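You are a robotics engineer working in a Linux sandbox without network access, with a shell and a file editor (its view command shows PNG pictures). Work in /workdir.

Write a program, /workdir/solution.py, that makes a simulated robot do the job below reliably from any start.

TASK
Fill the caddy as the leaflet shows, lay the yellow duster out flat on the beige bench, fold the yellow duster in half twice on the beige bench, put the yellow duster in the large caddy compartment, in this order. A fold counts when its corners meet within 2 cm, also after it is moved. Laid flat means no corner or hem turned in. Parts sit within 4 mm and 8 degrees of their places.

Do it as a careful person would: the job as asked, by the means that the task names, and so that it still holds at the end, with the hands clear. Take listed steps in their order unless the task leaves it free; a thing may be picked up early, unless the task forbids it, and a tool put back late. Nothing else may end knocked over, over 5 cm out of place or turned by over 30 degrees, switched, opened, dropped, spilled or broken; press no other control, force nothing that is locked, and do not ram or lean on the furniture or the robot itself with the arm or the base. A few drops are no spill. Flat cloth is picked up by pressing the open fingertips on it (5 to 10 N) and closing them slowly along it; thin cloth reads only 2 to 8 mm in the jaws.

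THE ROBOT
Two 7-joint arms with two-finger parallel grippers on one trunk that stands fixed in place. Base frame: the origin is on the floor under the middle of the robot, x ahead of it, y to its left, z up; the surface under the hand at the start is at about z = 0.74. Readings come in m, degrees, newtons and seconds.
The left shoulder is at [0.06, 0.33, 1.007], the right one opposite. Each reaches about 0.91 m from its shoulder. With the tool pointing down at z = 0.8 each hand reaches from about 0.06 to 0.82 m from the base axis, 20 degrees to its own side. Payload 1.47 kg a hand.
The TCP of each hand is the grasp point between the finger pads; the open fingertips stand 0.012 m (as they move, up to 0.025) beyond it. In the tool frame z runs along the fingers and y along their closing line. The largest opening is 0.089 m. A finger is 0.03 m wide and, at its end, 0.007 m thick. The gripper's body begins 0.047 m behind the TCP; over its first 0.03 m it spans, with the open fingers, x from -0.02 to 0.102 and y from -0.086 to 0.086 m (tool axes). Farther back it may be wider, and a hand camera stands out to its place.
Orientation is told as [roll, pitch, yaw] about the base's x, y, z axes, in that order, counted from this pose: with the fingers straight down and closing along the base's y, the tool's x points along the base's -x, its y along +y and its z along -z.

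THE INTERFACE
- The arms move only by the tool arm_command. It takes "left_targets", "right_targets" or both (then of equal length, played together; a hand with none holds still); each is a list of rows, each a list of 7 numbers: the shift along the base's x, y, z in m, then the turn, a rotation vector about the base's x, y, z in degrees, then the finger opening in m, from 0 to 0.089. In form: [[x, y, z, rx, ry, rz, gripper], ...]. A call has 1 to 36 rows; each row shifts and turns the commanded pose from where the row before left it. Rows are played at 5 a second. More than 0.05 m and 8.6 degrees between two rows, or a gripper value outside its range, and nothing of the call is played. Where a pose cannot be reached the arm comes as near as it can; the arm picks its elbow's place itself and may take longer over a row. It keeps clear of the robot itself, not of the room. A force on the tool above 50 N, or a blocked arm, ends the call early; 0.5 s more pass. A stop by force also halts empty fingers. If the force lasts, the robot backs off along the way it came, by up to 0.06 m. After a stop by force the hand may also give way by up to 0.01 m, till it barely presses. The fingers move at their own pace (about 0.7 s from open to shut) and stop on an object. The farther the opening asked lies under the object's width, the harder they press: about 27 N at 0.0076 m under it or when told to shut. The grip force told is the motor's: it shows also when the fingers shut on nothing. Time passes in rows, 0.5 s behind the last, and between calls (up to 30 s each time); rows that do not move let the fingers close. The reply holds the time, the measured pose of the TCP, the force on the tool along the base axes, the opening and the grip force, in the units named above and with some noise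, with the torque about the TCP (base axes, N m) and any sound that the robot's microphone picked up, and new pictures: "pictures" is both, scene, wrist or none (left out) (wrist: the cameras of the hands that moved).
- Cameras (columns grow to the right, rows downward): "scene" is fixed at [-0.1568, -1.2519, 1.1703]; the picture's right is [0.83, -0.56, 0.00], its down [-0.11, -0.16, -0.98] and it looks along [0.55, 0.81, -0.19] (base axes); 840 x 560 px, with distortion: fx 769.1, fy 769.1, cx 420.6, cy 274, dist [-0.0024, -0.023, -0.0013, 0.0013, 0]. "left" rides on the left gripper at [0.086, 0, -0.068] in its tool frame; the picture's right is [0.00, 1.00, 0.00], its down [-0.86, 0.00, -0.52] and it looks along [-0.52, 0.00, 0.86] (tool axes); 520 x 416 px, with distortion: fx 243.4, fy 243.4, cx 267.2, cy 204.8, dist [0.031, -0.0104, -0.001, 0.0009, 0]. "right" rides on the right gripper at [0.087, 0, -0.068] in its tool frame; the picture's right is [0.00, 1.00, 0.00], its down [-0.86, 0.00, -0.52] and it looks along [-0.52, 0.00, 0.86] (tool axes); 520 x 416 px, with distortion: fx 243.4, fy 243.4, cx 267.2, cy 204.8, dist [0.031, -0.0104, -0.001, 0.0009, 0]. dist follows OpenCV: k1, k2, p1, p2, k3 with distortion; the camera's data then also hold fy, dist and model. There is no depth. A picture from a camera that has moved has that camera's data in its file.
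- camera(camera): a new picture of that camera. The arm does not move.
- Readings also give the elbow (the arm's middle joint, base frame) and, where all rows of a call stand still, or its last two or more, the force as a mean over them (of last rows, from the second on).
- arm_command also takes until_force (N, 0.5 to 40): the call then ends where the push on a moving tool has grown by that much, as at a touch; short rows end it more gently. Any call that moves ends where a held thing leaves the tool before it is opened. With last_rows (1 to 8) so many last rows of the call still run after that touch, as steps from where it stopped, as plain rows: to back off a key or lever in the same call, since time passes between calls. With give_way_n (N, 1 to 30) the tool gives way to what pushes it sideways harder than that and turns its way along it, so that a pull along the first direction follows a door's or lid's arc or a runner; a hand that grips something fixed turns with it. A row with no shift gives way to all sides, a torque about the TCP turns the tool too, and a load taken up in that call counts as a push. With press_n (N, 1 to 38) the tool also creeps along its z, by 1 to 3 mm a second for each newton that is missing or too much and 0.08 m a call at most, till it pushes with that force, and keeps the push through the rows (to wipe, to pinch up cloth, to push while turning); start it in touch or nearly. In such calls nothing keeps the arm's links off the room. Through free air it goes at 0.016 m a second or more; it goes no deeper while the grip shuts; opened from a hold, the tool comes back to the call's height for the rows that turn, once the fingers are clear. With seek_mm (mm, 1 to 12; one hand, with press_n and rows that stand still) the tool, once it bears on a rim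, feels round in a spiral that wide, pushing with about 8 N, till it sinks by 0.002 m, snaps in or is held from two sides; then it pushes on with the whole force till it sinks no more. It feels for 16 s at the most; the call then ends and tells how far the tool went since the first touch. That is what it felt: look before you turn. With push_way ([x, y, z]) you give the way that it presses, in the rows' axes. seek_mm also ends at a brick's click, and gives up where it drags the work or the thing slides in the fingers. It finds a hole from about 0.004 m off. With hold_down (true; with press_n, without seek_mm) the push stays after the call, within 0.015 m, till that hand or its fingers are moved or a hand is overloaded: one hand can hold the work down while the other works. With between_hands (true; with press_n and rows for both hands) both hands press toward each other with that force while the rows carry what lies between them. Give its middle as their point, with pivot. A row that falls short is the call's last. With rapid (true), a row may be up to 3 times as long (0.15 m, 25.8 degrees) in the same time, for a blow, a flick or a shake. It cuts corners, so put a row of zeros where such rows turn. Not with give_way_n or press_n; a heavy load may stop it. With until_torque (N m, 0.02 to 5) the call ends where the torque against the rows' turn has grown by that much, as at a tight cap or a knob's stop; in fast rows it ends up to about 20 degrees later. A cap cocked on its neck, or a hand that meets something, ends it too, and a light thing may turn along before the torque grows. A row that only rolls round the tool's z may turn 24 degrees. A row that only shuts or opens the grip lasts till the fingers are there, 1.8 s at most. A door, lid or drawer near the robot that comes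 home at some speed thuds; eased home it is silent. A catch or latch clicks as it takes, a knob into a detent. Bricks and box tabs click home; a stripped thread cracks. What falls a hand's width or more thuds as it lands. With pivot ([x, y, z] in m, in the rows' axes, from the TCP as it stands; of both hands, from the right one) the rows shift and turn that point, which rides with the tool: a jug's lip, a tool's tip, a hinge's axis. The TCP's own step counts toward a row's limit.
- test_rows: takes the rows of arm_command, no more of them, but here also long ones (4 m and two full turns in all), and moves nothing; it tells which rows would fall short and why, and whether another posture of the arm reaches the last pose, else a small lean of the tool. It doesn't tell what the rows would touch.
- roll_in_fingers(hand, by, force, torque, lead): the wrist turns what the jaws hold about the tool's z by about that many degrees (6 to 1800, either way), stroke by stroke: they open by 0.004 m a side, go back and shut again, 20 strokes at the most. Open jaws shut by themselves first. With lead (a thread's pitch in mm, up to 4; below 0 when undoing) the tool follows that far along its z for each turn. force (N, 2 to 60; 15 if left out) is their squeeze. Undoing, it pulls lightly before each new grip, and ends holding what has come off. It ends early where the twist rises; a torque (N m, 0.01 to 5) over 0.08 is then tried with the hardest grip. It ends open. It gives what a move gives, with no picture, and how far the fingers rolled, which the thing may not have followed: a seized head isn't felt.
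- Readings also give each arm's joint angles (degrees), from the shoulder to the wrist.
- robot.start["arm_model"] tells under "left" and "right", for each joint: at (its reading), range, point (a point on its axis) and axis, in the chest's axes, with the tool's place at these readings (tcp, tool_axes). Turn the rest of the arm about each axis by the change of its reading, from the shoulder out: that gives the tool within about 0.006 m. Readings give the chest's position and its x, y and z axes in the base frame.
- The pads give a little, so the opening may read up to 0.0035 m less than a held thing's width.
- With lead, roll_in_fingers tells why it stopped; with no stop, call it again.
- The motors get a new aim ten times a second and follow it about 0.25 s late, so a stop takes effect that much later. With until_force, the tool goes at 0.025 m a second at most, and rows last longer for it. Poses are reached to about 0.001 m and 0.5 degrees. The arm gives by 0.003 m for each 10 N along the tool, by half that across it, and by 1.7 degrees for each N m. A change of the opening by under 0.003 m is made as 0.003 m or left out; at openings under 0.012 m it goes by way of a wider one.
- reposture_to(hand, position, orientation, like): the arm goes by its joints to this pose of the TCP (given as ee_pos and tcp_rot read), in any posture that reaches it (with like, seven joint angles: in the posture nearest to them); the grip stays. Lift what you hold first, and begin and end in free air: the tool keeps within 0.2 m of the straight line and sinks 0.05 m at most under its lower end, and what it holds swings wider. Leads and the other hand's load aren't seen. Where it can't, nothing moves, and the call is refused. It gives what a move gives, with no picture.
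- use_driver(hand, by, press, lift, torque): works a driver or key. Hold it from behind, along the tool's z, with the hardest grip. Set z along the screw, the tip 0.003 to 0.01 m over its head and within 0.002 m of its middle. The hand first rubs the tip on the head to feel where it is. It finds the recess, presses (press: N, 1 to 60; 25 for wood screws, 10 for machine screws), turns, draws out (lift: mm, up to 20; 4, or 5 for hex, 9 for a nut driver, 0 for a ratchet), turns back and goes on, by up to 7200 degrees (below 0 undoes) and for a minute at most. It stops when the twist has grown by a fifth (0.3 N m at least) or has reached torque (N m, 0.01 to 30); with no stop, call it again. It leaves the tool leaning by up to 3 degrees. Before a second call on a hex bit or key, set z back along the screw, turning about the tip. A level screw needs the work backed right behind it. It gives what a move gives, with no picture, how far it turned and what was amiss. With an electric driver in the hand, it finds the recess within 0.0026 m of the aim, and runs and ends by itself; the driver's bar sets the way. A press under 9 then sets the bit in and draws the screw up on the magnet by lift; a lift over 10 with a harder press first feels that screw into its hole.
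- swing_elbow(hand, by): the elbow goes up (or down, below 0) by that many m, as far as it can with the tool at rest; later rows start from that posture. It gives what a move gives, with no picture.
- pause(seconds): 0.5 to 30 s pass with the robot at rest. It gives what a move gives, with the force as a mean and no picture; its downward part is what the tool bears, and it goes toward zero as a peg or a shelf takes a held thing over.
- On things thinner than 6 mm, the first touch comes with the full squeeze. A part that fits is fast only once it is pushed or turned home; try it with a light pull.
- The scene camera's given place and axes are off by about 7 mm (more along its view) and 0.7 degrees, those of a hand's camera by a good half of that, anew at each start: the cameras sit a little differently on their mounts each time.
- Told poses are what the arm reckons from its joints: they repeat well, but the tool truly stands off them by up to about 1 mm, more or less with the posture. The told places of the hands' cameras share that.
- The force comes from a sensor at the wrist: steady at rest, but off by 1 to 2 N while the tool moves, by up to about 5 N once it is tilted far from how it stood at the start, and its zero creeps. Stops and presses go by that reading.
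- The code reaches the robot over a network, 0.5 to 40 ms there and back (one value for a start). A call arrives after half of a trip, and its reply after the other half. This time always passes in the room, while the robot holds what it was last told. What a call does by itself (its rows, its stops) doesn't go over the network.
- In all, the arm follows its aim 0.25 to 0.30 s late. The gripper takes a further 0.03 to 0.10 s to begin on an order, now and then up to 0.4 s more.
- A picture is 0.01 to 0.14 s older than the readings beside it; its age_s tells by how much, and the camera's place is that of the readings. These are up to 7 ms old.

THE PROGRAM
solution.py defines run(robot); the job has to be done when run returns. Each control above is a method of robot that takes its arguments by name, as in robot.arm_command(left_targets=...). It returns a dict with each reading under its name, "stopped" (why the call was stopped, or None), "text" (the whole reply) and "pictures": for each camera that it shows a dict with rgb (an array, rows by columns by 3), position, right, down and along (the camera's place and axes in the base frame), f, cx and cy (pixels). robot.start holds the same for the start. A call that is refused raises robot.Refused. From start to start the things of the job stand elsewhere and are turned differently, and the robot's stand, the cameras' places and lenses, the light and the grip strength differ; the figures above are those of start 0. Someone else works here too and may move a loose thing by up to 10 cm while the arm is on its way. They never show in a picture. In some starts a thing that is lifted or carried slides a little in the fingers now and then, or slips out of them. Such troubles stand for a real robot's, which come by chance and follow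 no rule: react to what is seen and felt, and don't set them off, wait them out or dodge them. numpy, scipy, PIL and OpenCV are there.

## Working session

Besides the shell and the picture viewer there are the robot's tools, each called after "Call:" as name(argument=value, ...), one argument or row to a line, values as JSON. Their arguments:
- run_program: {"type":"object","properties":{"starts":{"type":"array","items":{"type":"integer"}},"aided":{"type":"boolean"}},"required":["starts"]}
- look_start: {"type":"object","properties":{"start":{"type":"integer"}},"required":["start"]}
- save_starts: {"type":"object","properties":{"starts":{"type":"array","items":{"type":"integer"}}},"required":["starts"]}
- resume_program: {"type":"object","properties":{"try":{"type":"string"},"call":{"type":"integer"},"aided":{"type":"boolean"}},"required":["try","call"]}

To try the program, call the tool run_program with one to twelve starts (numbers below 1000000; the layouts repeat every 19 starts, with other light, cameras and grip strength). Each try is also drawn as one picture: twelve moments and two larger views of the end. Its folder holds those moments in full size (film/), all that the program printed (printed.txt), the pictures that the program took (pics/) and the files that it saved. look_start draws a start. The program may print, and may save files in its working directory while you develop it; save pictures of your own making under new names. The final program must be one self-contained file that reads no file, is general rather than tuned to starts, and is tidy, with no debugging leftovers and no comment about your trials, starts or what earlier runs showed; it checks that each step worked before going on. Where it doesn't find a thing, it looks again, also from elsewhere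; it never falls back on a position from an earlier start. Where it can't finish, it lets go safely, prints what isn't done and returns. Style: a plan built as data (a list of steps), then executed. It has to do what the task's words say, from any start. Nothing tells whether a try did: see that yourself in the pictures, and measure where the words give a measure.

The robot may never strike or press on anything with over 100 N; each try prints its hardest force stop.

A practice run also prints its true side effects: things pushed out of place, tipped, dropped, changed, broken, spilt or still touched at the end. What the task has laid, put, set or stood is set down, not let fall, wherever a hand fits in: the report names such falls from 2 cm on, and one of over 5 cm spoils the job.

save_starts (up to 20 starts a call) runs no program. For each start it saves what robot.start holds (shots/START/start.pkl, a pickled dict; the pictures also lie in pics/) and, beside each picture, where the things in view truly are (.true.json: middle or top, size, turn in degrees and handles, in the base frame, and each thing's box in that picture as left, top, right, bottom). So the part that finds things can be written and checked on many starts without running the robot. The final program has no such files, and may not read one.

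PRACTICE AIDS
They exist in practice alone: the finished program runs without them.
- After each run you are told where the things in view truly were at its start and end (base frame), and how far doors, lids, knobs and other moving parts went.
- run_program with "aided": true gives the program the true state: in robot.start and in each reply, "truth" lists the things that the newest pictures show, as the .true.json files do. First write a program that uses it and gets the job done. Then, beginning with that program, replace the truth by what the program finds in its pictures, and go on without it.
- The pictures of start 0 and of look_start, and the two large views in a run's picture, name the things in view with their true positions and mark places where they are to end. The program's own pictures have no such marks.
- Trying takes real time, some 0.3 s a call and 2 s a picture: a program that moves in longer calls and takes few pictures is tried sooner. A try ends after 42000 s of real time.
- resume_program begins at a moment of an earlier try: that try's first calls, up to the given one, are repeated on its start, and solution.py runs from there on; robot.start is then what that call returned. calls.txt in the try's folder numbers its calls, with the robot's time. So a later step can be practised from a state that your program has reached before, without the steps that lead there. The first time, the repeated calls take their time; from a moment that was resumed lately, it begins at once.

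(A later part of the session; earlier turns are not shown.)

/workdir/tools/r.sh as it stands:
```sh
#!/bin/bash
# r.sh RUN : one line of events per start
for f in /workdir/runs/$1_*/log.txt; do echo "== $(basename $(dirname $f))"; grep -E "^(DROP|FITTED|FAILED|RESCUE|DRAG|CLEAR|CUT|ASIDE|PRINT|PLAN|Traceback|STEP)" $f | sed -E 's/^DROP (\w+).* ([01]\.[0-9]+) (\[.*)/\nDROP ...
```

Call:
run_program(
  starts=[155,156,159,160,161,162],
  aided=true,
)

```text
start 155: the program ran to its end; ended at 821 s after 509 calls; force stops 0; side effects: none; picture: runs/074_start155/film.png
truly, at the start (base frame, m): caddy middle [0.561, 0.49, 0.765], turned -89.0 degrees; long divider middle [0.394, 0.46, 0.765], turned -90.0 degrees; short divider middle [0.429, 0.526, 0.765], turned -90.0 degrees; short divider middle [0.429, 0.394, 0.765], turned -90.0 degrees; glass spray bottle middle [0.333, 0.311, 0.816], turned -95.0 degrees; cream cleaner bottle middle [0.339, 0.668, 0.811], turned 144.0 degrees; pink sponge middle [0.331, 0.466, 0.77], turned -115.0 degrees; yellow duster middle [0.487, 0.067, 0.755], its own corners [[0.545, 0.135, 0.741], [0.602, 0.048, 0.741], [0.378, 0.067, 0.741], [0.434, 0.191, 0.741]], 37% lying open; beige bench top [0.58, -0.23, 0.74], turned -90.0 degrees; large caddy compartment top [0.56, 0.544, 0.743], turned -89.0 degrees
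truly, at the end (base frame, m): caddy middle [0.563, 0.491, 0.765], turned -88.0 degrees; long divider middle [0.565, 0.445, 0.766], turned -178.0 degrees; short divider middle [0.483, 0.551, 0.766], turned 77.0 degrees; short divider middle [0.6, 0.392, 0.766], turned -88.0 degrees; glass spray bottle middle [0.333, 0.311, 0.816], turned -95.0 degrees; cream cleaner bottle middle [0.339, 0.668, 0.811], turned 144.0 degrees; pink sponge middle [0.331, 0.466, 0.77], turned -115.0 degrees; yellow duster middle [0.487, 0.067, 0.755], its own corners [[0.545, 0.135, 0.741], [0.602, 0.048, 0.741], [0.378, 0.067, 0.741], [0.434, 0.191, 0.741]], 37% lying open; beige bench top [0.58, -0.23, 0.74], turned -90.0 degrees; large caddy compartment top [0.562, 0.545, 0.743], turned -88.0 degrees
Looking again: the far short divider is not in the hand.

start 156: the program ran to its end; ended at 1098 s after 670 calls; force stops 0; side effects: none; picture: runs/074_start156/film.png
truly, at the start (base frame, m): caddy middle [0.615, 0.353, 0.765], turned -89.0 degrees; long divider middle [0.444, 0.36, 0.765], turned -90.0 degrees; short divider middle [0.479, 0.426, 0.765], turned -90.0 degrees; short divider middle [0.479, 0.294, 0.765], turned -90.0 degrees; glass spray bottle middle [0.37, 0.515, 0.816], turned 87.0 degrees; cream cleaner bottle middle [0.391, 0.382, 0.811], turned -74.0 degrees; pink sponge middle [0.375, 0.137, 0.77], turned 70.0 degrees; yellow duster middle [0.549, -0.036, 0.756], its own corners [[0.595, 0.041, 0.746], [0.668, -0.039, 0.741], [0.437, -0.073, 0.742], [0.49, 0.057, 0.741]], 34% lying open; beige bench top [0.63, -0.33, 0.74], turned -90.0 degrees; large caddy compartment top [0.614, 0.407, 0.743], turned -89.0 degrees; leaflet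 middle [0.834, 0.36, 0.873], turned -90.0 degrees
truly, at the end (base frame, m): caddy middle [0.629, 0.35, 0.765], turned -89.0 degrees; long divider middle [0.63, 0.304, 0.766], turned 1.0 degrees; short divider middle [0.507, 0.26, 0.749], turned 91.0 degrees; short divider middle [0.665, 0.25, 0.766], turned -89.0 degrees; glass spray bottle middle [0.37, 0.515, 0.816], turned 87.0 degrees; cream cleaner bottle middle [0.391, 0.382, 0.811], turned -74.0 degrees; pink sponge middle [0.375, 0.137, 0.77], turned 70.0 degrees; yellow duster middle [0.549, -0.036, 0.756], its own corners [[0.595, 0.041, 0.746], [0.668, -0.039, 0.741], [0.437, -0.073, 0.742], [0.49, 0.057, 0.741]], 34% lying open; beige bench top [0.63, -0.33, 0.74], turned -90.0 degrees; large caddy compartment top [0.627, 0.404, 0.743], turned -89.0 degrees
Looking again: the near short divider is not in the hand.
Looking again: the near short divider is not in the hand.
Looking again: the near short divider is not in the hand.

start 159: the program ran to its end; ended at 788 s after 456 calls; force stops 0; side effects: none; picture: runs/074_start159/film.png
truly, at the start (base frame, m): caddy middle [0.65, 0.412, 0.765], turned -89.0 degrees; long divider middle [0.494, 0.36, 0.765], turned -90.0 degrees; short divider middle [0.529, 0.426, 0.765], turned -90.0 degrees; short divider middle [0.529, 0.294, 0.765], turned -90.0 degrees; glass spray bottle middle [0.388, 0.131, 0.816], turned 117.0 degrees; cream cleaner bottle middle [0.429, 0.312, 0.811], turned -50.0 degrees; pink sponge middle [0.425, 0.469, 0.77], turned -73.0 degrees; yellow duster middle [0.572, -0.124, 0.754], its own corners [[0.629, -0.033, 0.742], [0.684, -0.114, 0.741], [0.456, -0.186, 0.741], [0.489, -0.023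, 0.741]], 42% lying open; beige bench top [0.68, -0.33, 0.74], turned -90.0 degrees; large caddy compartment top [0.649, 0.466, 0.743], turned -89.0 degrees
truly, at the end (base frame, m): caddy middle [0.651, 0.414, 0.765], turned -88.0 degrees; long divider middle [0.499, 0.127, 0.741], turned 150.0 degrees; short divider middle [0.529, 0.426, 0.765], turned -90.0 degrees; short divider middle [0.68, 0.315, 0.745], turned -9.0 degrees; glass spray bottle middle [0.388, 0.131, 0.816], turned 117.0 degrees; cream cleaner bottle middle [0.429, 0.312, 0.811], turned -50.0 degrees; pink sponge middle [0.425, 0.469, 0.77], turned -73.0 degrees; yellow duster middle [0.572, -0.124, 0.754], its own corners [[0.629, -0.033, 0.742], [0.684, -0.114, 0.741], [0.456, -0.186, 0.741], [0.489, -0.023, 0.741]], 42% lying open; beige bench top [0.68, -0.33, 0.74], turned -90.0 degrees; large caddy compartment top [0.649, 0.468, 0.743], turned -88.0 degrees
Looking again: the long divider does not stand where it was put.

start 160: the program ran to its end; ended at 877 s after 523 calls; force stops 0; side effects: none; picture: runs/074_start160/film.png
truly, at the start (base frame, m): caddy middle [0.72, 0.41, 0.765], turned -90.0 degrees; long divider middle [0.544, 0.41, 0.765], turned -90.0 degrees; short divider middle [0.579, 0.476, 0.765], turned -90.0 degrees; short divider middle [0.579, 0.344, 0.765], turned -90.0 degrees; glass spray bottle middle [0.494, 0.251, 0.816], turned 73.0 degrees; cream cleaner bottle middle [0.464, 0.323, 0.811], turned 174.0 degrees; pink sponge middle [0.468, 0.408, 0.77], turned -100.0 degrees; yellow duster middle [0.698, 0.001, 0.756], its own corners [[0.752, 0.066, 0.741], [0.795, -0.027, 0.741], [0.556, -0.037, 0.741], [0.717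, 0.089, 0.741]], 32% lying open; beige bench top [0.73, -0.28, 0.74], turned -90.0 degrees; large caddy compartment top [0.72, 0.464, 0.743], turned -90.0 degrees
truly, at the end (base frame, m): caddy middle [0.723, 0.41, 0.765], turned -90.0 degrees; long divider middle [0.723, 0.364, 0.766], turned -180.0 degrees; short divider middle [0.689, 0.308, 0.766], turned 91.0 degrees; short divider middle [0.757, 0.309, 0.766], turned 90.0 degrees; glass spray bottle middle [0.494, 0.251, 0.816], turned 73.0 degrees; cream cleaner bottle middle [0.464, 0.323, 0.811], turned 174.0 degrees; pink sponge middle [0.468, 0.408, 0.77], turned -100.0 degrees; yellow duster middle [0.698, 0.001, 0.756], its own corners [[0.752, 0.066, 0.741], [0.795, -0.027, 0.741], [0.556, -0.037, 0.741], [0.717, 0.089, 0.741]], 32% lying open; beige bench top [0.73, -0.28, 0.74], turned -90.0 degrees; large caddy compartment top [0.722, 0.464, 0.743], turned -90.0 degrees
Looking again: the far short divider is not where it was.

start 161: the program ran to its end; ended at 487 s after 317 calls; force stops 0; side effects: none; picture: runs/074_start161/film.png
truly, at the start (base frame, m): caddy middle [0.562, 0.346, 0.765], turned -89.0 degrees; long divider middle [0.394, 0.36, 0.765], turned -90.0 degrees; short divider middle [0.429, 0.426, 0.765], turned -90.0 degrees; short divider middle [0.429, 0.294, 0.765], turned -90.0 degrees; glass spray bottle middle [0.318, 0.144, 0.816], turned 154.0 degrees; cream cleaner bottle middle [0.401, 0.561, 0.811], turned 145.0 degrees; pink sponge middle [0.344, 0.295, 0.77], turned -81.0 degrees; yellow duster middle [0.504, -0.068, 0.756], its own corners [[0.578, -0.021, 0.741], [0.619, -0.115, 0.741], [0.399, -0.081, 0.741], [0.487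, 0.032, 0.741]], 36% lying open; beige bench top [0.58, -0.33, 0.74], turned -90.0 degrees; large caddy compartment top [0.561, 0.4, 0.743], turned -89.0 degrees; leaflet middle [0.784, 0.344, 0.873], turned -91.0 degrees
truly, at the end (base frame, m): caddy middle [0.565, 0.347, 0.765], turned -89.0 degrees; long divider middle [0.567, 0.301, 0.766], turned 1.0 degrees; short divider middle [0.533, 0.246, 0.766], turned 92.0 degrees; short divider middle [0.601, 0.247, 0.766], turned -89.0 degrees; glass spray bottle middle [0.318, 0.144, 0.816], turned 154.0 degrees; cream cleaner bottle middle [0.401, 0.561, 0.811], turned 145.0 degrees; pink sponge middle [0.344, 0.295, 0.77], turned -81.0 degrees; yellow duster middle [0.504, -0.068, 0.756], its own corners [[0.578, -0.021, 0.741], [0.619, -0.115, 0.741], [0.399, -0.081, 0.741], [0.487, 0.032, 0.741]], 36% lying open; beige bench top [0.58, -0.33, 0.74], turned -90.0 degrees; large caddy compartment top [0.564, 0.401, 0.743], turned -89.0 degrees

start 162: the program ran to its end; ended at 517 s after 261 calls; force stops 0; side effects: none; picture: runs/074_start162/film.png
truly, at the start (base frame, m): caddy middle [0.712, 0.426, 0.765], turned -92.0 degrees; long divider middle [0.544, 0.41, 0.765], turned -90.0 degrees; short divider middle [0.579, 0.476, 0.765], turned -90.0 degrees; short divider middle [0.579, 0.344, 0.765], turned -90.0 degrees; glass spray bottle middle [0.473, 0.32, 0.816], turned 35.0 degrees; cream cleaner bottle middle [0.521, 0.608, 0.811], turned 111.0 degrees; pink sponge middle [0.475, 0.416, 0.77], turned -88.0 degrees; yellow duster middle [0.682, -0.029, 0.755], its own corners [[0.761, 0.038, 0.741], [0.803, -0.065, 0.741], [0.58, -0.041, 0.741], [0.642,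 0.094, 0.741]], 40% lying open; beige bench top [0.73, -0.28, 0.74], turned -90.0 degrees; large caddy compartment top [0.714, 0.48, 0.743], turned -92.0 degrees
truly, at the end (base frame, m): caddy middle [0.712, 0.426, 0.765], turned -92.0 degrees; long divider middle [0.652, 0.447, 0.745], turned -93.0 degrees; short divider middle [0.579, 0.476, 0.765], turned -90.0 degrees; short divider middle [0.579, 0.344, 0.765], turned -90.0 degrees; glass spray bottle middle [0.473, 0.32, 0.816], turned 35.0 degrees; cream cleaner bottle middle [0.521, 0.608, 0.811], turned 111.0 degrees; pink sponge middle [0.475, 0.416, 0.77], turned -88.0 degrees; yellow duster middle [0.682, -0.029, 0.755], its own corners [[0.761, 0.038, 0.741], [0.803, -0.065, 0.741], [0.58, -0.041, 0.741], [0.642, 0.094, 0.741]], 40% lying open; beige bench top [0.73, -0.28, 0.74], turned -90.0 degrees; large caddy compartment top [0.714, 0.48, 0.743], turned -92.0 degrees
```

```bash
cd /workdir && tools/r.sh 074; grep -h "handed\|^DOWN" runs/074_*/log.txt | sed -E 's/ (short )?divider//; s/INHAND //; s/ +/ /g; s/w 0.00.*//; s/DOWN \w+ \((.*),0.00\) ([-0-9.]+).*/D(\1):\2/' | tr '\n' ' ' | cut -c1-1800
```

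```text
== 074_start155

 DROP long 0.67 [([0,-46,57],-179.0,5)] R0.003 R0.044 CUT -3.9 1.7 long@253 
 DROP far 0.54 [([-132,39,25],-90.0,1),([9,-102,15],-89.0,61)] R0.044 {is not in the hand} CLEAR long divider A R0.044 CUT -5.5 2.0 A R0.044 CUT -4.8 1.7 R0.044 CUT -4.8 0.3 far@717 
 DROP near 0.38 [([-78,63,26],77.0,180),([33,-100,26],-88.0,2)] FAILED near short divider Trouble('the near short divider lies where it cannot be taken')  

== 074_start156

 DROP long 0.87 [([5,-45,49],1.0,14)] R0.003 P long@225 P far@274 
 DROP near 0.32 [([-122,32,13],-89.0,56),([33,-100,26],-89.0,0)] DRAG DRAG DRAG DRAG R0.044 {is not in the hand} R0.044 CUT -2.1 1.5 P A {is not in the hand} R0.044 CUT -3.4 -0.5 {is not in the hand} DRAG DRAG DRAG DRAG FAILED near short divider Trouble('the n

== 074_start159
P {does not stand} R0.003 P long@257 
 DROP far 0.49 [([-116,16,25],-90.0,1),([32,-96,5],-8.0,90)] CLEAR long divider A DRAG DRAG DRAG DRAG DRAG DRAG DRAG DRAG FAILED far short divider Trouble('the far short divider lies where it cannot be taken')  

== 074_start160
P long@74 P far@122 
 DROP near 0.63 [([11,-79,33],180.0,90),([34,-102,26],90.0,3)] DRAG CLEAR far short divider {is not where} DRAG CLEAR far short divider A DRAG CLEAR long divider A DRAG R0.044 CUT 4.7 -1.0 A R0.044 CUT 3.9 0.3 P R0.044 CUT -2.6 1.2 near@874 

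== 074_start161

 DROP long 0.56 [([2,-31,27],-155.0,90)] R0.044 CUT 2.1 0.8 long@194 
 DROP far 0.19 [([-129,81,25],-90.0,1),([-133,-51,25],-90.0,0)] P far@318 
 DROP near 0.48 [([-42,7,5],109.0,90),([34,-103,26],-89.0,0)] R0.044 CUT 3.0 1.7 near@484 

== 074_start162

 DROP long 0.4 [([-66,-33,5],-91.0,90)] DRAG DRAG DRAG DRAG DRAG DRAG DRAG DRAG FAILED long divider Trouble('the long divider lies where it cannot be taken')  

long handed [-0.8 0. 1.4] yaw -180 tilt 45  D(0.0,0.0):0.0047 far handed [ 1.5 -0.3 0. ] yaw 0 tilt 49  long handed [-1. -0.5 0.6] yaw -180 tilt 45  D(0.0,0.0):0.0012 far handed [-1. 0.2 -2.1] yaw 0 tilt 45  D(0.0,0.0):-0.0006 D(0.0,0.0):0.0044 D(0.0,0.0):0.0014 near handed [-0.8 -0. 0.6] yaw 0 tilt 45  D(0.0,0.0):0.0163 D(0.0,0.0):0.0339 D(0.8,0.0):0.0339 D(-0.8,0.0):0.0339 D(1.6,0.0):0.0336 D(-1.6,0.0):0.0337 D(2.5,0.0):0.0337 D(-2.5,0.0):0.0335 near handed [-0.5 0.2 1.6] yaw 0 tilt 45  D(0.0,0.0):0.041 D(0.8,0.0):0.0337 D(0.0,0.0):0.043 D(0.8,0.0):0.0429 D(-0.8,0.0):0.0015 D(0.0,0.0):0.0017 D(0.0,0.0):0.0013 near handed [-0.3 0.2 -1.1] yaw 180 tilt 44  long handed [-0.6 -0.1 -1. ] yaw -180 tilt 44  D(0.0,0.0):0.0003 D(0.0,0.0):0.0003 near handed [ 0.1 -0. 2.4] yaw -180 tilt 46  D(0.0,0.0):0.0034 long handed [-1.3 -0.3 2.8] yaw 0 tilt 46  D(0.0,0.0):0.0049 D(0.0,0.0):0.0002 near handed [ 0.5 0.4 -1.3] yaw -180 tilt 46  D(0.0,0.0):-0.0002 
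```

```bash
cd /workdir && ls | head -50 && wc -l src/*.py && cat tools/b.sh && cat tools/r.sh
```

```text
dev
pics
runs
shots
solution.py
src
src_ctx11
src_ctx5
src_ctx6
src_ctx7
src_ctx8
src_ctx9
start0
tools
viz
   188 src/00_head.py
   239 src/10_hands.py
    88 src/20_view.py
   214 src/30_things.py
   110 src/35_fallen.py
   110 src/40_grips.py
   218 src/45_rescue.py
   219 src/50_scene.py
   376 src/60_caddy.py
   176 src/70_sheet.py
   451 src/80_duster.py
    49 src/90_plan.py
  2438 total
#!/bin/bash
# b.sh [experiment file] : development build
cd /workdir; cat src/*.py $@ dev/arm.py dev/wrap.py > solution.py; python -m py_compile solution.py && rm -rf __pycache__
#!/bin/bash
# r.sh RUN : one line of events per start
for f in /workdir/runs/$1_*/log.txt; do echo "== $(basename $(dirname $f))"; grep -E "^(DROP|FITTED|FAILED|RESCUE|DRAG|CLEAR|CUT|ASIDE|PRINT|PLAN|Traceback|STEP)" $f | sed -E 's/^DROP (\w+).* ([01]\.[0-9]+) (\[.*)/\nDROP \1 \2 \3/; s/^RESCUE.*width=([0-9.]*).*/R\1/; s/^PLAN.*/P/; s/^DRAG.*/DRAG/; s/^ASIDE.*/A/; s/^FITTED (\w+).* ([0-9]+)$/\1@\2/; s/^PRINT Looking again: the .* (is not in the hand|is not where|is stuck|does not stand).*/{\1}/; s/^PRINT Looking again: the fingers.*/{not down}/; s/^STEP.*//' | tr '\n' ' ' | sed 's/ DROP/\n DROP/g; s/, /,/g' | cut -c1-${2:-260}; echo; done
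```

```bash
cd /workdir && cat src/90_plan.py && cat dev/wrap.py
```

```text
# ---------------------------------------------------------------- the job

@dataclass
class Step:
    """One step of the job. Its action checks its own result; if that fails, the job goes back to the step named."""
    name: str
    action: Callable
    again_from: str = None


def make_plan(scene, packer, folder):
    spread = "lay the duster out flat"
    return [Step("find the kit", scene.survey),
            *[Step(f"put the {part.name} in its place", partial(packer.fit, part)) for part in KIT],
            Step("check the filled caddy", packer.review),
            Step(spread, folder.spread),
            Step("fold the duster in half", folder.halve, again_from=spread),
            Step("fold the duster in half again", folder.quarter, again_from=spread),
            Step("put the duster in the large compartment", folder.stow, again_from=spread),
            Step("check the caddy once more", packer.review)]


def execute(plan, retries=4):
    """Works through the plan; gives the steps that are not done."""
    names, index = [step.name for step in plan], 0
    while index < len(plan):
        try:
            log('STEP',names[index])  #DEV
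            plan[index].action()
            index += 1
        except Trouble as trouble:
            print(f"Could not {names[index]}: {trouble}.")
            if plan[index].again_from is None or retries == 0:
                break
            index, retries = names.index(plan[index].again_from), retries - 1
    return names[index:]


def run(robot):
    hands = Hands(robot)
    scene = Scene(hands)
    hands.park(RIGHT)
    undone = execute(make_plan(scene, Packer(hands, scene), Folder(hands, scene)))
    for hand in HANDS:
        hands.let_go(hand)
        hands.park(hand)
    print("Not done: " + "; ".join(undone) + "." if undone else "The job is done.")

import pickle as _pk, time as _tm, sys as _sys, traceback as _tb
np.set_printoptions(precision=4,suppress=True,linewidth=200)
_log=open('log.txt','w')
def log(*a): _log.write(' '.join(str(x) for x in a)+'\n'); _log.flush()
_print=print
def print(*a): _print(*a); log('PRINT',*a)
TRUTH={}
Pose.__repr__=lambda p:f"({p.x*1000:.1f},{p.y*1000:.1f},{wrap(p.yaw):.2f}"+(f",z{p.lift*1000:.0f})" if abs(p.lift)>1e-4 else ")")
def tpose(n): t=TRUTH.get(n); return Pose(*t['centre'][:2],t['yaw']+90) if t else Pose(0,0,0)
def terr(part,pose):
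    """true pose seen from the given one"""
    ns={'long divider':['long divider'],'sponge':['pink sponge'],'cream cleaner':['cream cleaner bottle'],'glass spray':['glass spray bottle']}.get(part.name,['short divider0','short divider1'])
    return min((replace(pose,lift=0).sees(tpose(n)) for n in ns),key=lambda p:norm(p.centre))
def tnames(part): return {'long divider':['long divider'],'sponge':['pink sponge'],'cream cleaner':['cream cleaner bottle'],'glass spray':['glass spray bottle']}.get(part.name,['short divider0','short divider1'])
def tslide(part,held):
    ts=[TRUTH[n] for n in tnames(part) if n in TRUTH]
    if not ts: return ''
    t=max(ts,key=lambda t:t['centre'][2]); d=held.sees(Pose(*t['centre'][:2],t['yaw']+90))
    return f"{replace(d,lift=0)} dz{(t['centre'][2]+t['size'][2]/2-held.lift-part.shape.top)*1000:.0f} tilt{t.get('tilt')}"
class _Rec:
    def __init__(s,r): s._r=r; s.start={"arm_model":ARM,**r.start}; s.Refused=r.Refused; s.n=0; s.last={}; s.t0=_tm.time(); s.clock=0; s.note(r.start)
    def note(s,r):
        k=0
        for t in r.get('truth') or []:
            n=t['name']
            if n=='short divider': n+=str(k); k+=1
            TRUTH[n]=t
    def __getattr__(s,name):
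        f=getattr(s._r,name)
        def call(**kw):
            r=f(**kw); s.n+=1; s.note(r); s.clock=r.get('clock',s.clock)
            fr=_sys._getframe(1); names=[]
            while fr and len(names)<3:
                n=fr.f_code.co_name
                if n not in ('play','move','go','look','shift','<module>','<lambda>','run','_run','<listcomp>','<genexpr>') and fr.f_code.co_filename==call.__code__.co_filename: names.append(n)
                fr=fr.f_back
            tag='<'.join(names)
            if name=='camera':
                p=r['pictures'][kw['camera']]
                _pk.dump({'tag':tag,'cam':kw['camera'],'truth':r.get('truth'),'reading':{k:v for k,v in getattr(s,'last',{}).items() if k not in('pictures','text')},'pic':dict(p)},open(f'v_{s.n:04d}.pkl','wb'))
                log(f'  #{s.n} camera {kw["camera"]} {tag}')
            elif name=='test_rows': log(f'  #{s.n} test {tag}',[str(v)[:110] for k,v in r.items() if 'short' in k])
            else:
                s.last=r
                hs=[h for h in HANDS if h+'_targets' in kw or kw.get('hand')==h] or HANDS
                ex=[l[:150] for l in r['text'].split('\n') if not l.startswith(('clock','left_','right_','chest')) and 'joints allow' not in l]
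                log(f'  #{s.n} {s.clock:.0f}s/{_tm.time()-s.t0:.0f} {tag}',*[f"{h[0]}:{np.array(r[h+'_ee_pos'])} {np.array(r[h+'_tcp_rot'])} F{np.array(r[h+'_wrist_force'])} T{np.array(r[h+'_torque'])} w{r[h+'_grip_width']} j{np.round(r[h+'_joint angles']).astype(int).tolist()}".replace('  ',' ') for h in hs],*ex)
            return r
        return call
_run=run
def run(robot):
    try: _run(_Rec(robot))
    except Exception as e: log(_tb.format_exc()); print("CRASH",repr(e))
def tcloth():
    t=TRUTH.get('yellow duster')
    if not t: return ''
    C=np.array(t['own_corners']); g=[round(norm(C[i]-C[j])*1000) for i,j in ((0,1),(1,2),(2,3),(3,0),(0,2),(1,3))]
    return f"open {t['lies_open']} top {t['top_z']} gaps {g} at {np.round(C.mean(0)[:2],3)} z {[int(z*1000-741) for z in C[:,2]]}"
def tnear(p):
    t=TRUTH.get('yellow duster')
    if not t: return ''
    d=np.linalg.norm((np.array(t['own_corners'])-p)[:,:2],axis=1); return f"c{d.argmin()}:{d.min()*1000:.0f}"
Pinch.__repr__=lambda p:f"({p.point[0]:.3f},{p.point[1]:.3f},{wrap(p.yaw):.0f})"
def peek(H,tag,cam='scene'):
    H.robot.camera(camera=cam); t=TRUTH.get('yellow duster')
    if t: C=np.array(t['own_corners']); log('PEEK',tag,tcloth().split(' at ')[0],np.round((C-vec(*C.mean(0)[:2],0.741))*1000).astype(int).tolist())
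def tin(H,part,grip,tag):
    H.look(LEFT); ts=[TRUTH[n] for n in tnames(part) if n in TRUTH]
    if not ts: return
    mid=part.shape.middle; c=grip.holding(mid,H.place(LEFT),H.axes(LEFT))
    t=min(ts,key=lambda t:norm(c-t['centre'])); d=(np.array(t['centre'])-c)@H.axes(LEFT)*1000
    yaw=wrap(t['yaw']+90-bearing((H.axes(LEFT)@grip.axes.T)[:,0]))
    log('INHAND',part.name,tag,np.round(d,1),'yaw',round(yaw),'tilt',t.get('tilt'),'w',H.width(LEFT),H.squeeze(LEFT),'BIG' if norm(d)>3.5 or t.get('tilt',0)>2 else '')
def tlie(part,lie):
    ts=[TRUTH[n] for n in tnames(part) if n in TRUTH]
    if not ts: return ''
    t=min(ts,key=lambda t:norm(lie.middle-t['centre']))
    return f"at {np.round(lie.middle,3)} err {np.round((lie.middle-t['centre'])*1000,1)} tilt {math.degrees(math.acos(np.clip(lie.axes[2,2],-1,1))):.0f}/{t['tilt']}"
```

```bash
cd /workdir && cat src/00_head.py src/10_hands.py src/20_view.py
```

```text
"""Fill a cleaning caddy, then spread, fold and stow a duster, with two arms and their hand cameras."""
import copy
import math
from dataclasses import dataclass, replace
from functools import partial
from itertools import permutations, product
from typing import Callable

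import cv2
import numpy as np
from scipy import ndimage
from scipy.optimize import least_squares
from scipy.spatial import ConvexHull, cKDTree
from scipy.spatial.transform import Rotation

LEFT, RIGHT = HANDS = ("left", "right")
SHOULDER = {LEFT: np.array([0.06, 0.33, 1.007]), RIGHT: np.array([0.06, -0.33, 1.007])}
TOOL_DOWN = np.diag([-1.0, 1.0, -1.0])
CAMERA_IN_TOOL = np.array([0.086, 0.0, -0.068])
CAMERA_TILT = 31.0
OPEN = 0.089
AHEAD, ACROSS, UP = np.eye(3)

BENCH = 0.74
CADDY_HALF = np.array([0.103, 0.153])
CADDY_FLOOR = BENCH + 0.003
CADDY_RIM = BENCH + 0.05
CLEAR = BENCH + 0.21


class Trouble(Exception):
    """A step could not be done."""


class Lost(Trouble):
    """A part is not where it was thought to be, in the hand or on the bench."""


# ---------------------------------------------------------------- geometry

def vec(*values):
    return np.array(values, float)


def at(point, z):
    return vec(point[0], point[1], z)


def heading(degrees):
    return vec(math.cos(math.radians(degrees)), math.sin(math.radians(degrees)), 0.0)


def bearing(vector):
    return math.degrees(math.atan2(vector[1], vector[0]))


def level(vector):
    """The horizontal unit vector along the given one."""
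    return at(vector, 0.0) / max(math.hypot(vector[0], vector[1]), 1e-9)


def left_of(vector):
    return vec(-vector[1], vector[0], 0.0)


def norm(vector):
    return float(np.linalg.norm(vector))


def wrap(degrees, period=360.0):
    return (degrees + period / 2) % period - period / 2


def turn(vector):
    return Rotation.from_rotvec(vector, degrees=True).as_matrix()


def tool(yaw, pitch=0.0, roll=0.0):
    """The tool's axes; the camera is on the side opposite to the yaw's heading."""
    return Rotation.from_euler("xyz", [roll, pitch, yaw], degrees=True).as_matrix() @ TOOL_DOWN


def leaning(yaw, lean):
    return turn(at(lean, 0.0)) @ tool(yaw)


def yaw_and_lean(axes):
    back = -axes[:, 2]
    lean = level(np.cross(UP, back)) * math.degrees(math.atan2(math.hypot(back[0], back[1]), back[2]))
    return bearing(-(turn(-lean) @ axes)[:, 0]), lean


def tip_length(opening):
    """How far the fingertips stand beyond the TCP."""
    return math.sqrt(0.055 ** 2 - (opening / 2 - 0.009) ** 2) - 0.030


def box(xs, ys, zs):
    return np.array([(x, y, z) for x in xs for y in ys for z in zs], float)


def rings(*profile, count=24):
    """Points on circles about the z axis, each given by its radius and its height over the bench."""
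    return np.array([heading(angle) * radius + UP * (BENCH + height)
                     for radius, height in profile for angle in np.arange(count) * 360 / count])


def gripper_blocks(opening):
    """Blocks in the tool's frame that hold the pads, fingers, knuckles and links, the body, wrist and camera."""
    pad, finger, knuckle = opening / 2 + vec(0.007, 0.012, 0.032)
    link, tip = opening * 0.4 + 0.051, tip_length(opening)
    return np.array([[(-0.016, 0.016), (-pad, pad), (-0.02, tip)],
                     [(-0.016, 0.016), (-finger, finger), (-0.02, tip - 0.009)],
                     [(-0.016, 0.016), (-knuckle, knuckle), (-0.035, -0.01)],
                     [(-0.016, 0.016), (-link, link), (-0.1, -0.03)],
                     [(-0.03, 0.03), (-0.054, 0.054), (-0.1, -0.045)],
                     [(-0.053, 0.04), (-0.05, 0.05), (-0.2, -0.085)],
                     [(0.03, 0.108), (-0.013, 0.013), (-0.125, -0.058)]])


def finger_parts(opening):
    """The corners, in the tool's frame, of what the hand's camera sees of both fingers."""
    parts = []
    for (xs, (_, outer), zs), inner in zip(gripper_blocks(opening), vec(0.5, 0.5, 0.5, 0.25) * opening):
        parts += [box(xs, (side * inner, side * outer), zs) for side in (-1, 1)]
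    return parts


def gripper_corners(place, axes, opening):
    return np.concatenate([box(*block) for block in gripper_blocks(opening)]) @ axes.T + place


def gripper_gaps(place, axes, opening, points, first_block=0):
    """Each point's distance from the gripper."""
    blocks, local = gripper_blocks(opening)[first_block:], ((points - place) @ axes)[:, None]
    beyond = np.maximum(blocks[:, :, 0] - local, local - blocks[:, :, 1])
    return (np.linalg.norm(np.maximum(beyond, 0), axis=2) + np.minimum(beyond.max(2), 0)).min(1)


@dataclass
class Pose:
    """A place and a turn on the bench, or so much above it."""
    x: float
    y: float
    yaw: float
    lift: float = 0.0

    @property
    def centre(self):
        return vec(self.x, self.y, self.lift)

    @property
    def axes(self):
        return turn(UP * self.yaw)

    def world(self, points):
        return np.asarray(points, float) @ self.axes.T + self.centre

    def local(self, points):
        return (np.asarray(points, float) - self.centre) @ self.axes

    def then(self, inner):
        """The pose on the bench of something given in this one's frame."""
        return Pose(*self.world(inner.centre)[:2], self.yaw + inner.yaw, self.lift + inner.lift)

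    def sees(self, other):
        """The other pose in this one's frame."""
        x, y, lift = self.local(other.centre)
        return Pose(x, y, wrap(other.yaw - self.yaw), lift)


@dataclass
class Lie:
    """Any place and turn of a thing: where its own point `own` is, and its axes."""
    middle: np.ndarray
    axes: np.ndarray
    own: np.ndarray

    @property
    def centre(self):
        return at(self.middle, 0.0)

    def world(self, points):
        return (points - self.own) @ self.axes.T + self.middle

    def shifted(self, shift):
        return replace(self, middle=self.middle + shift)


# ---------------------------------------------------------------- moving

class Arm:
    """The joints of one arm, to choose postures with the elbow upright and to foresee reach."""

    def __init__(self, hand, model, chest):
        self.hand = hand
        self.side = 1 if hand == LEFT else -1
        self.rest = np.array(model["at"], float)
        self.points = np.array([*model["point"], model["tcp"]], float) + chest
        self.spins = np.array(model["axis"], float)
        self.axes = np.array(model["tool_axes"], float).T

    def outward(self, place):
        return bearing(place - SHOULDER[self.hand])

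    def forward(self, joints):
        """The joints' places and the TCP, the joints' axes, and the tool's axes."""
        points, spins, axes = self.points.copy(), self.spins.copy(), np.eye(3)
        for k, own in enumerate(turn(self.spins * (joints - self.rest)[:, None])):
            spins[k] = axes @ self.spins[k]
            axes = axes @ own
            points[k + 1] = points[k] + axes @ (self.points[k + 1] - self.points[k])
        return points, spins, axes @ self.axes

    def solve(self, place, axes):
        """Joint angles for the pose, well within the joints' ends, or None."""
        out = self.outward(place - 0.25 * axes[:, 2])
        wrist = (yaw_and_lean(axes)[0] - out) % 360 - 180
        joints, free = vec(-self.side * out, 10, 0, 105, 0, 65, self.side * wrist), [0, 1, 3, 4, 5, 6]
        for _ in range(25):
            points, spins, now = self.forward(joints)
            error = np.concatenate([place - points[7], 0.3 * Rotation.from_matrix(axes @ now.T).as_rotvec()])
            if norm(error) < 1e-4:
                fine = joints[3] > 42 and joints[3] < 170 and joints[5] > 12 and abs(joints[6]) < 165
                return joints if fine and abs(joints[4]) < 90 else None
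            slopes = np.hstack([np.cross(spins, points[7] - points[:7]), 0.3 * spins])[free].T
            change = np.degrees(np.linalg.solve(slopes.T @ slopes + 2e-5 * np.eye(6), slopes.T @ error))
            joints[free] += change * min(1.0, 25 / np.abs(change).max())
        return None

    def leftmost(self, joints):
        """How far the housings of the elbow and the wrist stand out along y."""
        points, spins, _ = self.forward(joints)
        return max(points[k, 1] + length * spins[k, 1] + radius * math.sqrt(max(1 - spins[k, 1] ** 2, 0))
                   for k, length, radius in ((3, 0.13, 0.045), (5, 0.088, 0.035)))


@dataclass
class Aim:
    """A waypoint of one hand; what is left out stays as it is."""
    place: np.ndarray = None
    axes: np.ndarray = None
    opening: float = None


class Hands:
    """Both arms: their latest readings, their moves and their cameras."""

    def __init__(self, robot):
        self.robot = robot
        self.reading = robot.start
        self.arm = {hand: Arm(hand, robot.start["arm_model"][hand], robot.start["chest position"]) for hand in HANDS}
        self.aim = {hand: Aim(self.place(hand), self.axes(hand), OPEN) for hand in HANDS}
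        self.mount = {hand: np.zeros(6) for hand in HANDS}
        self.wall = SHOULDER[LEFT][1] + 0.2

    def place(self, hand):
        return np.array(self.reading[hand + "_ee_pos"], float)

    def axes(self, hand):
        roll, pitch, yaw = self.reading[hand + "_tcp_rot"]
        return tool(yaw, pitch, roll)

    def force(self, hand):
        return np.array(self.reading.get(hand + "_mean force", self.reading[hand + "_wrist_force"]), float)

    def width(self, hand):
        return self.reading[hand + "_grip_width"]

    def squeeze(self, hand):
        return self.reading[hand + "_grip_force"]

    def joints(self, hand):
        return np.array(self.reading[hand + "_joint angles"], float)

    def plan(self, paths, step, spin):
        """Rows along the waypoints. The wrist turns the way that keeps the camera from facing its shoulder."""
        rows, state = {hand: [] for hand in paths}, {}
        for hand in paths:
            yaw, lean = yaw_and_lean(self.aim[hand].axes)
            wound = self.arm[hand].outward(self.place(hand)) + 180 + self.arm[hand].side * self.joints(hand)[6]
            state[hand] = (self.aim[hand].place, wound + wrap(yaw - wound), lean, self.aim[hand].opening)
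        for aims in zip(*paths.values()):
            before, count = dict(state), 1
            for hand, aim in zip(paths, aims):
                place, yaw, lean, opening = state[hand]
                place = place if aim.place is None else aim.place
                if aim.axes is not None:
                    (yaw, lean), out = yaw_and_lean(aim.axes), self.arm[hand].outward(place)
                    yaw = out + (yaw - out) % 360
                state[hand] = (place, yaw, lean, opening if aim.opening is None else aim.opening)
                angle = math.hypot(yaw - before[hand][1], norm(lean - before[hand][2]))
                count = max(count, math.ceil(max(norm(place - before[hand][0]) / step, angle / spin) - 1e-6))
            for hand in paths:
                (start, yaw0, lean0, _), (place, yaw, lean, opening) = before[hand], state[hand]
                stages = [leaning(yaw0 + (yaw - yaw0) * k, lean0 + (lean - lean0) * k)
                          for k in np.linspace(0, 1, count + 1)]
                for last, following in zip(stages, stages[1:]):
                    twist = Rotation.from_matrix(following @ last.T).as_rotvec(degrees=True)
                    rows[hand].append([float(value) for value in (*(place - start) / count, *twist, opening)])
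        return rows

    def note_aim(self, hand, place, axes, opening):
        """Keeps track of the commanded pose, from which rows count; the readings take out its drift."""
        shift, twist = self.place(hand) - place, Rotation.from_matrix(self.axes(hand) @ axes.T).as_rotvec(degrees=True)
        trust = 1.0 if norm(shift) > 0.002 or norm(twist) > 1.0 else 0.3
        self.aim[hand] = Aim(place + trust * shift, turn(trust * twist) @ axes, opening)

    def play(self, rows, **options):
        """Plays the rows; tells whether all of them were played."""
        for first in range(0, len(next(iter(rows.values()))), 36):
            parts = {hand: its_rows[first:first + 36] for hand, its_rows in rows.items()}
            self.reading = self.robot.arm_command(**{hand + "_targets": parts[hand] for hand in parts}, **options)
            for hand, part in parts.items():
                passed = [(self.aim[hand].place, self.aim[hand].axes)]
                for row in np.repeat(part, 10, 0) / 10:
                    passed.append((passed[-1][0] + row[:3], turn(row[3:6]) @ passed[-1][1]))
                if self.reading["stopped"]:
                    passed.sort(key=lambda pose: -norm(pose[0] - self.place(hand)))
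                self.note_aim(hand, *passed[-1], part[-1][6])
            if self.reading["stopped"] or "out of reach" in self.reading["text"]:
                return False
        return True

    def move(self, paths, step=0.04, spin=8.0, **options):
        return self.play(self.plan(paths, step, spin), **options)

    def go(self, hand, *aims, **options):
        return self.move({hand: aims}, **options)

    def shift(self, hand, offset, **options):
        return self.go(hand, Aim(self.aim[hand].place + offset), **options)

    def wait(self, hands, rows=2):
        return self.move({hand: [Aim()] * rows for hand in hands})

    def grip(self, hands, opening, rows=3):
        return self.move({hand: [Aim(opening=opening)] * rows for hand in hands})

    def wall_gap(self, hand, joints, opening):
        points, _, axes = self.arm[hand].forward(joints)
        return self.wall - max(self.arm[hand].leftmost(joints), gripper_corners(points[7], axes, opening)[:, 1].max())

    def posture(self, hand, place, axes, opening=OPEN):
        """Joint angles for the pose that keep the arm off the side wall, or None."""
        joints = self.arm[hand].solve(place, axes)
        return joints if joints is not None and self.wall_gap(hand, joints, opening) > 0 else None

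    def route(self, hand, start, goal, opening):
        """The postures to pass between two; near the side wall the arm first swings away from it."""
        for swing in range(0, 50, 5):
            legs = [joints + vec(swing, 0, 0, 0, 0, 0, 0) for joints in (start, goal)]
            if all(self.wall_gap(hand, between, opening) > 0 for between in np.linspace(*legs, 14)[1:-1]):
                break
        return [start, *legs, goal] if swing else [start, goal]

    def travel(self, hand, place, axes):
        """A long way through free air, by the joints; tells whether nothing stopped it."""
        goal = self.arm[hand].solve(place, axes)
        if goal is None:
            raise Trouble(f"the {hand} hand cannot reach {np.round(place, 2)}")
        for joints in self.route(hand, self.joints(hand), goal, self.aim[hand].opening)[1:]:
            points, _, its_axes = self.arm[hand].forward(joints)
            angles = Rotation.from_matrix(its_axes @ TOOL_DOWN).as_euler("xyz", degrees=True)
            try:
                self.reading = self.robot.reposture_to(hand=hand, position=points[7].tolist(),
                                                       orientation=angles.tolist(), like=joints.tolist())
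                self.note_aim(hand, points[7], its_axes, self.aim[hand].opening)
            except self.robot.Refused:
                self.go(hand, Aim(points[7], its_axes))
            if self.reading["stopped"]:
                return False
        return True

    def rise(self, hand, z=CLEAR):
        """Goes up to the height; where the arm is too short for that, it draws in on the way."""
        place, path = self.aim[hand].place, []
        for height in np.arange(z, place[2] + 0.004, -0.03)[::-1]:
            for _ in range(3):
                if self.arm[hand].solve(at(place, height), self.axes(hand)) is None and norm(place[:2]) > 0.6:
                    place = place + 0.01 * level(SHOULDER[hand] - place)
            path.append(Aim(at(place, height)))
        return not path or self.go(hand, *path)

    def come_down_to(self, hand, place, axes):
        """Travels at a clear height to above the pose, or as near to that as the arm reaches, and goes down to it."""
        over = at(place, max(place[2], CLEAR + 0.1 * (1 + axes[2, 2])))
        for _ in range(10):
            if self.arm[hand].solve(over, axes) is None:
                over = over + 0.01 * level(SHOULDER[hand] - place)
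        self.rise(hand)
        return self.travel(hand, over, axes) and (norm(over - place) < 0.001 or self.go(hand, Aim(place, axes)))

    def holds(self, hand):
        return self.width(hand) > 0.0015 and self.squeeze(hand) > 1.2

    def let_go(self, hand):
        """Sets down what the hand may hold, right under it, and opens it."""
        if self.holds(hand):
            self.go(hand, Aim(at(self.aim[hand].place, BENCH + 0.03)), step=0.004, until_force=3.0)
            self.grip([hand], min(self.width(hand) + 0.025, OPEN))

    def park(self, hand):
        self.rise(hand)
        self.travel(hand, SHOULDER[hand] + vec(0.33, -0.2 * (hand == RIGHT), 0.05), tool(180.0))

    def look(self, hand):
        fingers = [part @ self.axes(hand).T + self.place(hand) for part in finger_parts(self.width(hand))]
        return View(self.robot.camera(camera=hand)["pictures"][hand], self.mount[hand], fingers)

    def look_from(self, hand, place, axes):
        """A picture taken at rest with the tool at that pose."""
        self.rise(hand)
        self.travel(hand, place, axes)
        self.wait([hand], 1)
        return self.look(hand)

    def look_at(self, hand, target, yaw, slant, distance):
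        """A picture of the target along about that heading and that far from straight down; None if out of reach."""
        for change, its_slant in product((0, 15, -15, 30, -30), np.radians((slant, slant - 8))):
            sight = heading(yaw + change) * math.sin(its_slant) - UP * math.cos(its_slant)
            axes = tool(yaw + change, max(CAMERA_TILT - 8 - slant, 0))
            place = target - distance * sight - axes @ CAMERA_IN_TOOL
            place = place - sight * max(CLEAR - place[2], 0) / -sight[2]
            if self.posture(hand, place, axes) is not None:
                return self.look_from(hand, place, axes)
        return None

# ---------------------------------------------------------------- pictures

class View:
    """A hand camera's picture; `mount` corrects the camera's told place (3 in m) and axes (3 in degrees)."""

    def __init__(self, picture, mount, fingers):
        self.picture = picture
        self.mount = mount
        self.rgb = np.asarray(picture["rgb"], np.float32)
        self.focal = vec(picture["f"], picture.get("fy", picture["f"]))
        self.middle = vec(picture["cx"], picture["cy"])
        self.dist = np.asarray(picture.get("dist", np.zeros(5)), float)
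        self.size = vec(self.rgb.shape[1], self.rgb.shape[0])
        self.smooth = cv2.GaussianBlur(self.rgb, (0, 0), 0.8)
        self.light = self.smooth.mean(2)
        self.fingers = fingers
        self.blank([])

    def frame(self, mount=None):
        mount = self.mount if mount is None else mount
        axes = np.column_stack([self.picture[key] for key in ("right", "down", "along")])
        return self.picture["position"] + axes @ mount[:3], axes @ turn(mount[3:])

    @property
    def eye(self):
        return self.frame()[0]

    def project(self, points, mount=None):
        eye, axes = self.frame(mount)
        seen = (np.asarray(points) - eye) @ axes
        depth = np.maximum(seen[..., 2], 1e-3)
        x, y = np.clip(seen[..., 0] / depth, -2, 2), np.clip(seen[..., 1] / depth, -2, 2)
        k1, k2, p1, p2, k3 = self.dist
        r2 = np.minimum(x * x + y * y, 3.0)
        gain = 1 + r2 * (k1 + r2 * (k2 + r2 * k3))
        bent = np.stack([x * gain + 2 * p1 * x * y + p2 * (r2 + 2 * x * x),
                         y * gain + 2 * p2 * x * y + p1 * (r2 + 2 * y * y)], -1)
        return bent * self.focal + self.middle

    def silhouette(self, bodies, margin):
        """The pixels that the bodies, each given by its points, cover or come near."""
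        image = np.zeros(self.light.shape, np.uint8)
        for points in bodies:
            hull = cv2.convexHull(np.rint(self.project(points)).astype(np.int32))
            cv2.fillConvexPoly(image, hull, 1)
            cv2.polylines(image, [hull], True, 1, 2 * margin)
        return image > 0

    def blank(self, bodies):
        """Marks the gripper and the bodies as hiding what lies behind them."""
        self.clear = ~(self.silhouette(self.fingers, 7) | self.silhouette(bodies, 3))
        self.clear[int(0.89 * self.size[1]):] = False
        return self

    def without(self, bodies):
        return copy.copy(self).blank(bodies)

    def shows(self, pixels):
        """Which pixels lie in the picture, off the gripper and off what is blanked out."""
        return np.all((pixels >= 1) & (pixels <= self.size - 2), -1) & (self.sample(self.clear, pixels) > 0.5)

    def share(self, colour):
        """For each pixel, from 0 to 1, how surely it has the colour."""
        return np.clip((self.smooth @ colour / (self.light + 12) - 0.1) / 0.14, 0, 1)

    def sample(self, image, pixels):
        flat = np.asarray(pixels, np.float32).reshape(-1, 2)
        padded = np.concatenate([flat, np.zeros((-len(flat) % 1000, 2), np.float32)]).reshape(-1, 1000, 2)
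        values = cv2.remap(np.asarray(image, np.float32), padded, None, cv2.INTER_LINEAR)
        return values.reshape(-1, *image.shape[2:])[:len(flat)].reshape(*pixels.shape[:-1], *image.shape[2:])


def grid(centre, half, step, z):
    """Points on a level, indexed by x, then y."""
    xs = centre[0] + np.arange(-round(half[0] / step), round(half[0] / step) + 1) * step
    ys = centre[1] + np.arange(-round(half[1] / step), round(half[1] / step) + 1) * step
    x, y = np.meshgrid(xs, ys, indexing="ij")
    return np.stack([x, y, np.full_like(x, z)], -1)


def peak(profiles):
    """Where each row of values is highest, between the samples, and how high."""
    rows = np.arange(len(profiles))
    best = np.clip(np.argmax(profiles, 1), 1, profiles.shape[1] - 2)
    low, top, high = (profiles[rows, best + k] for k in (-1, 0, 1))
    return best + np.clip((low - high) / np.minimum(2 * (low + high - 2 * top), -1e-6), -1, 1), top
```

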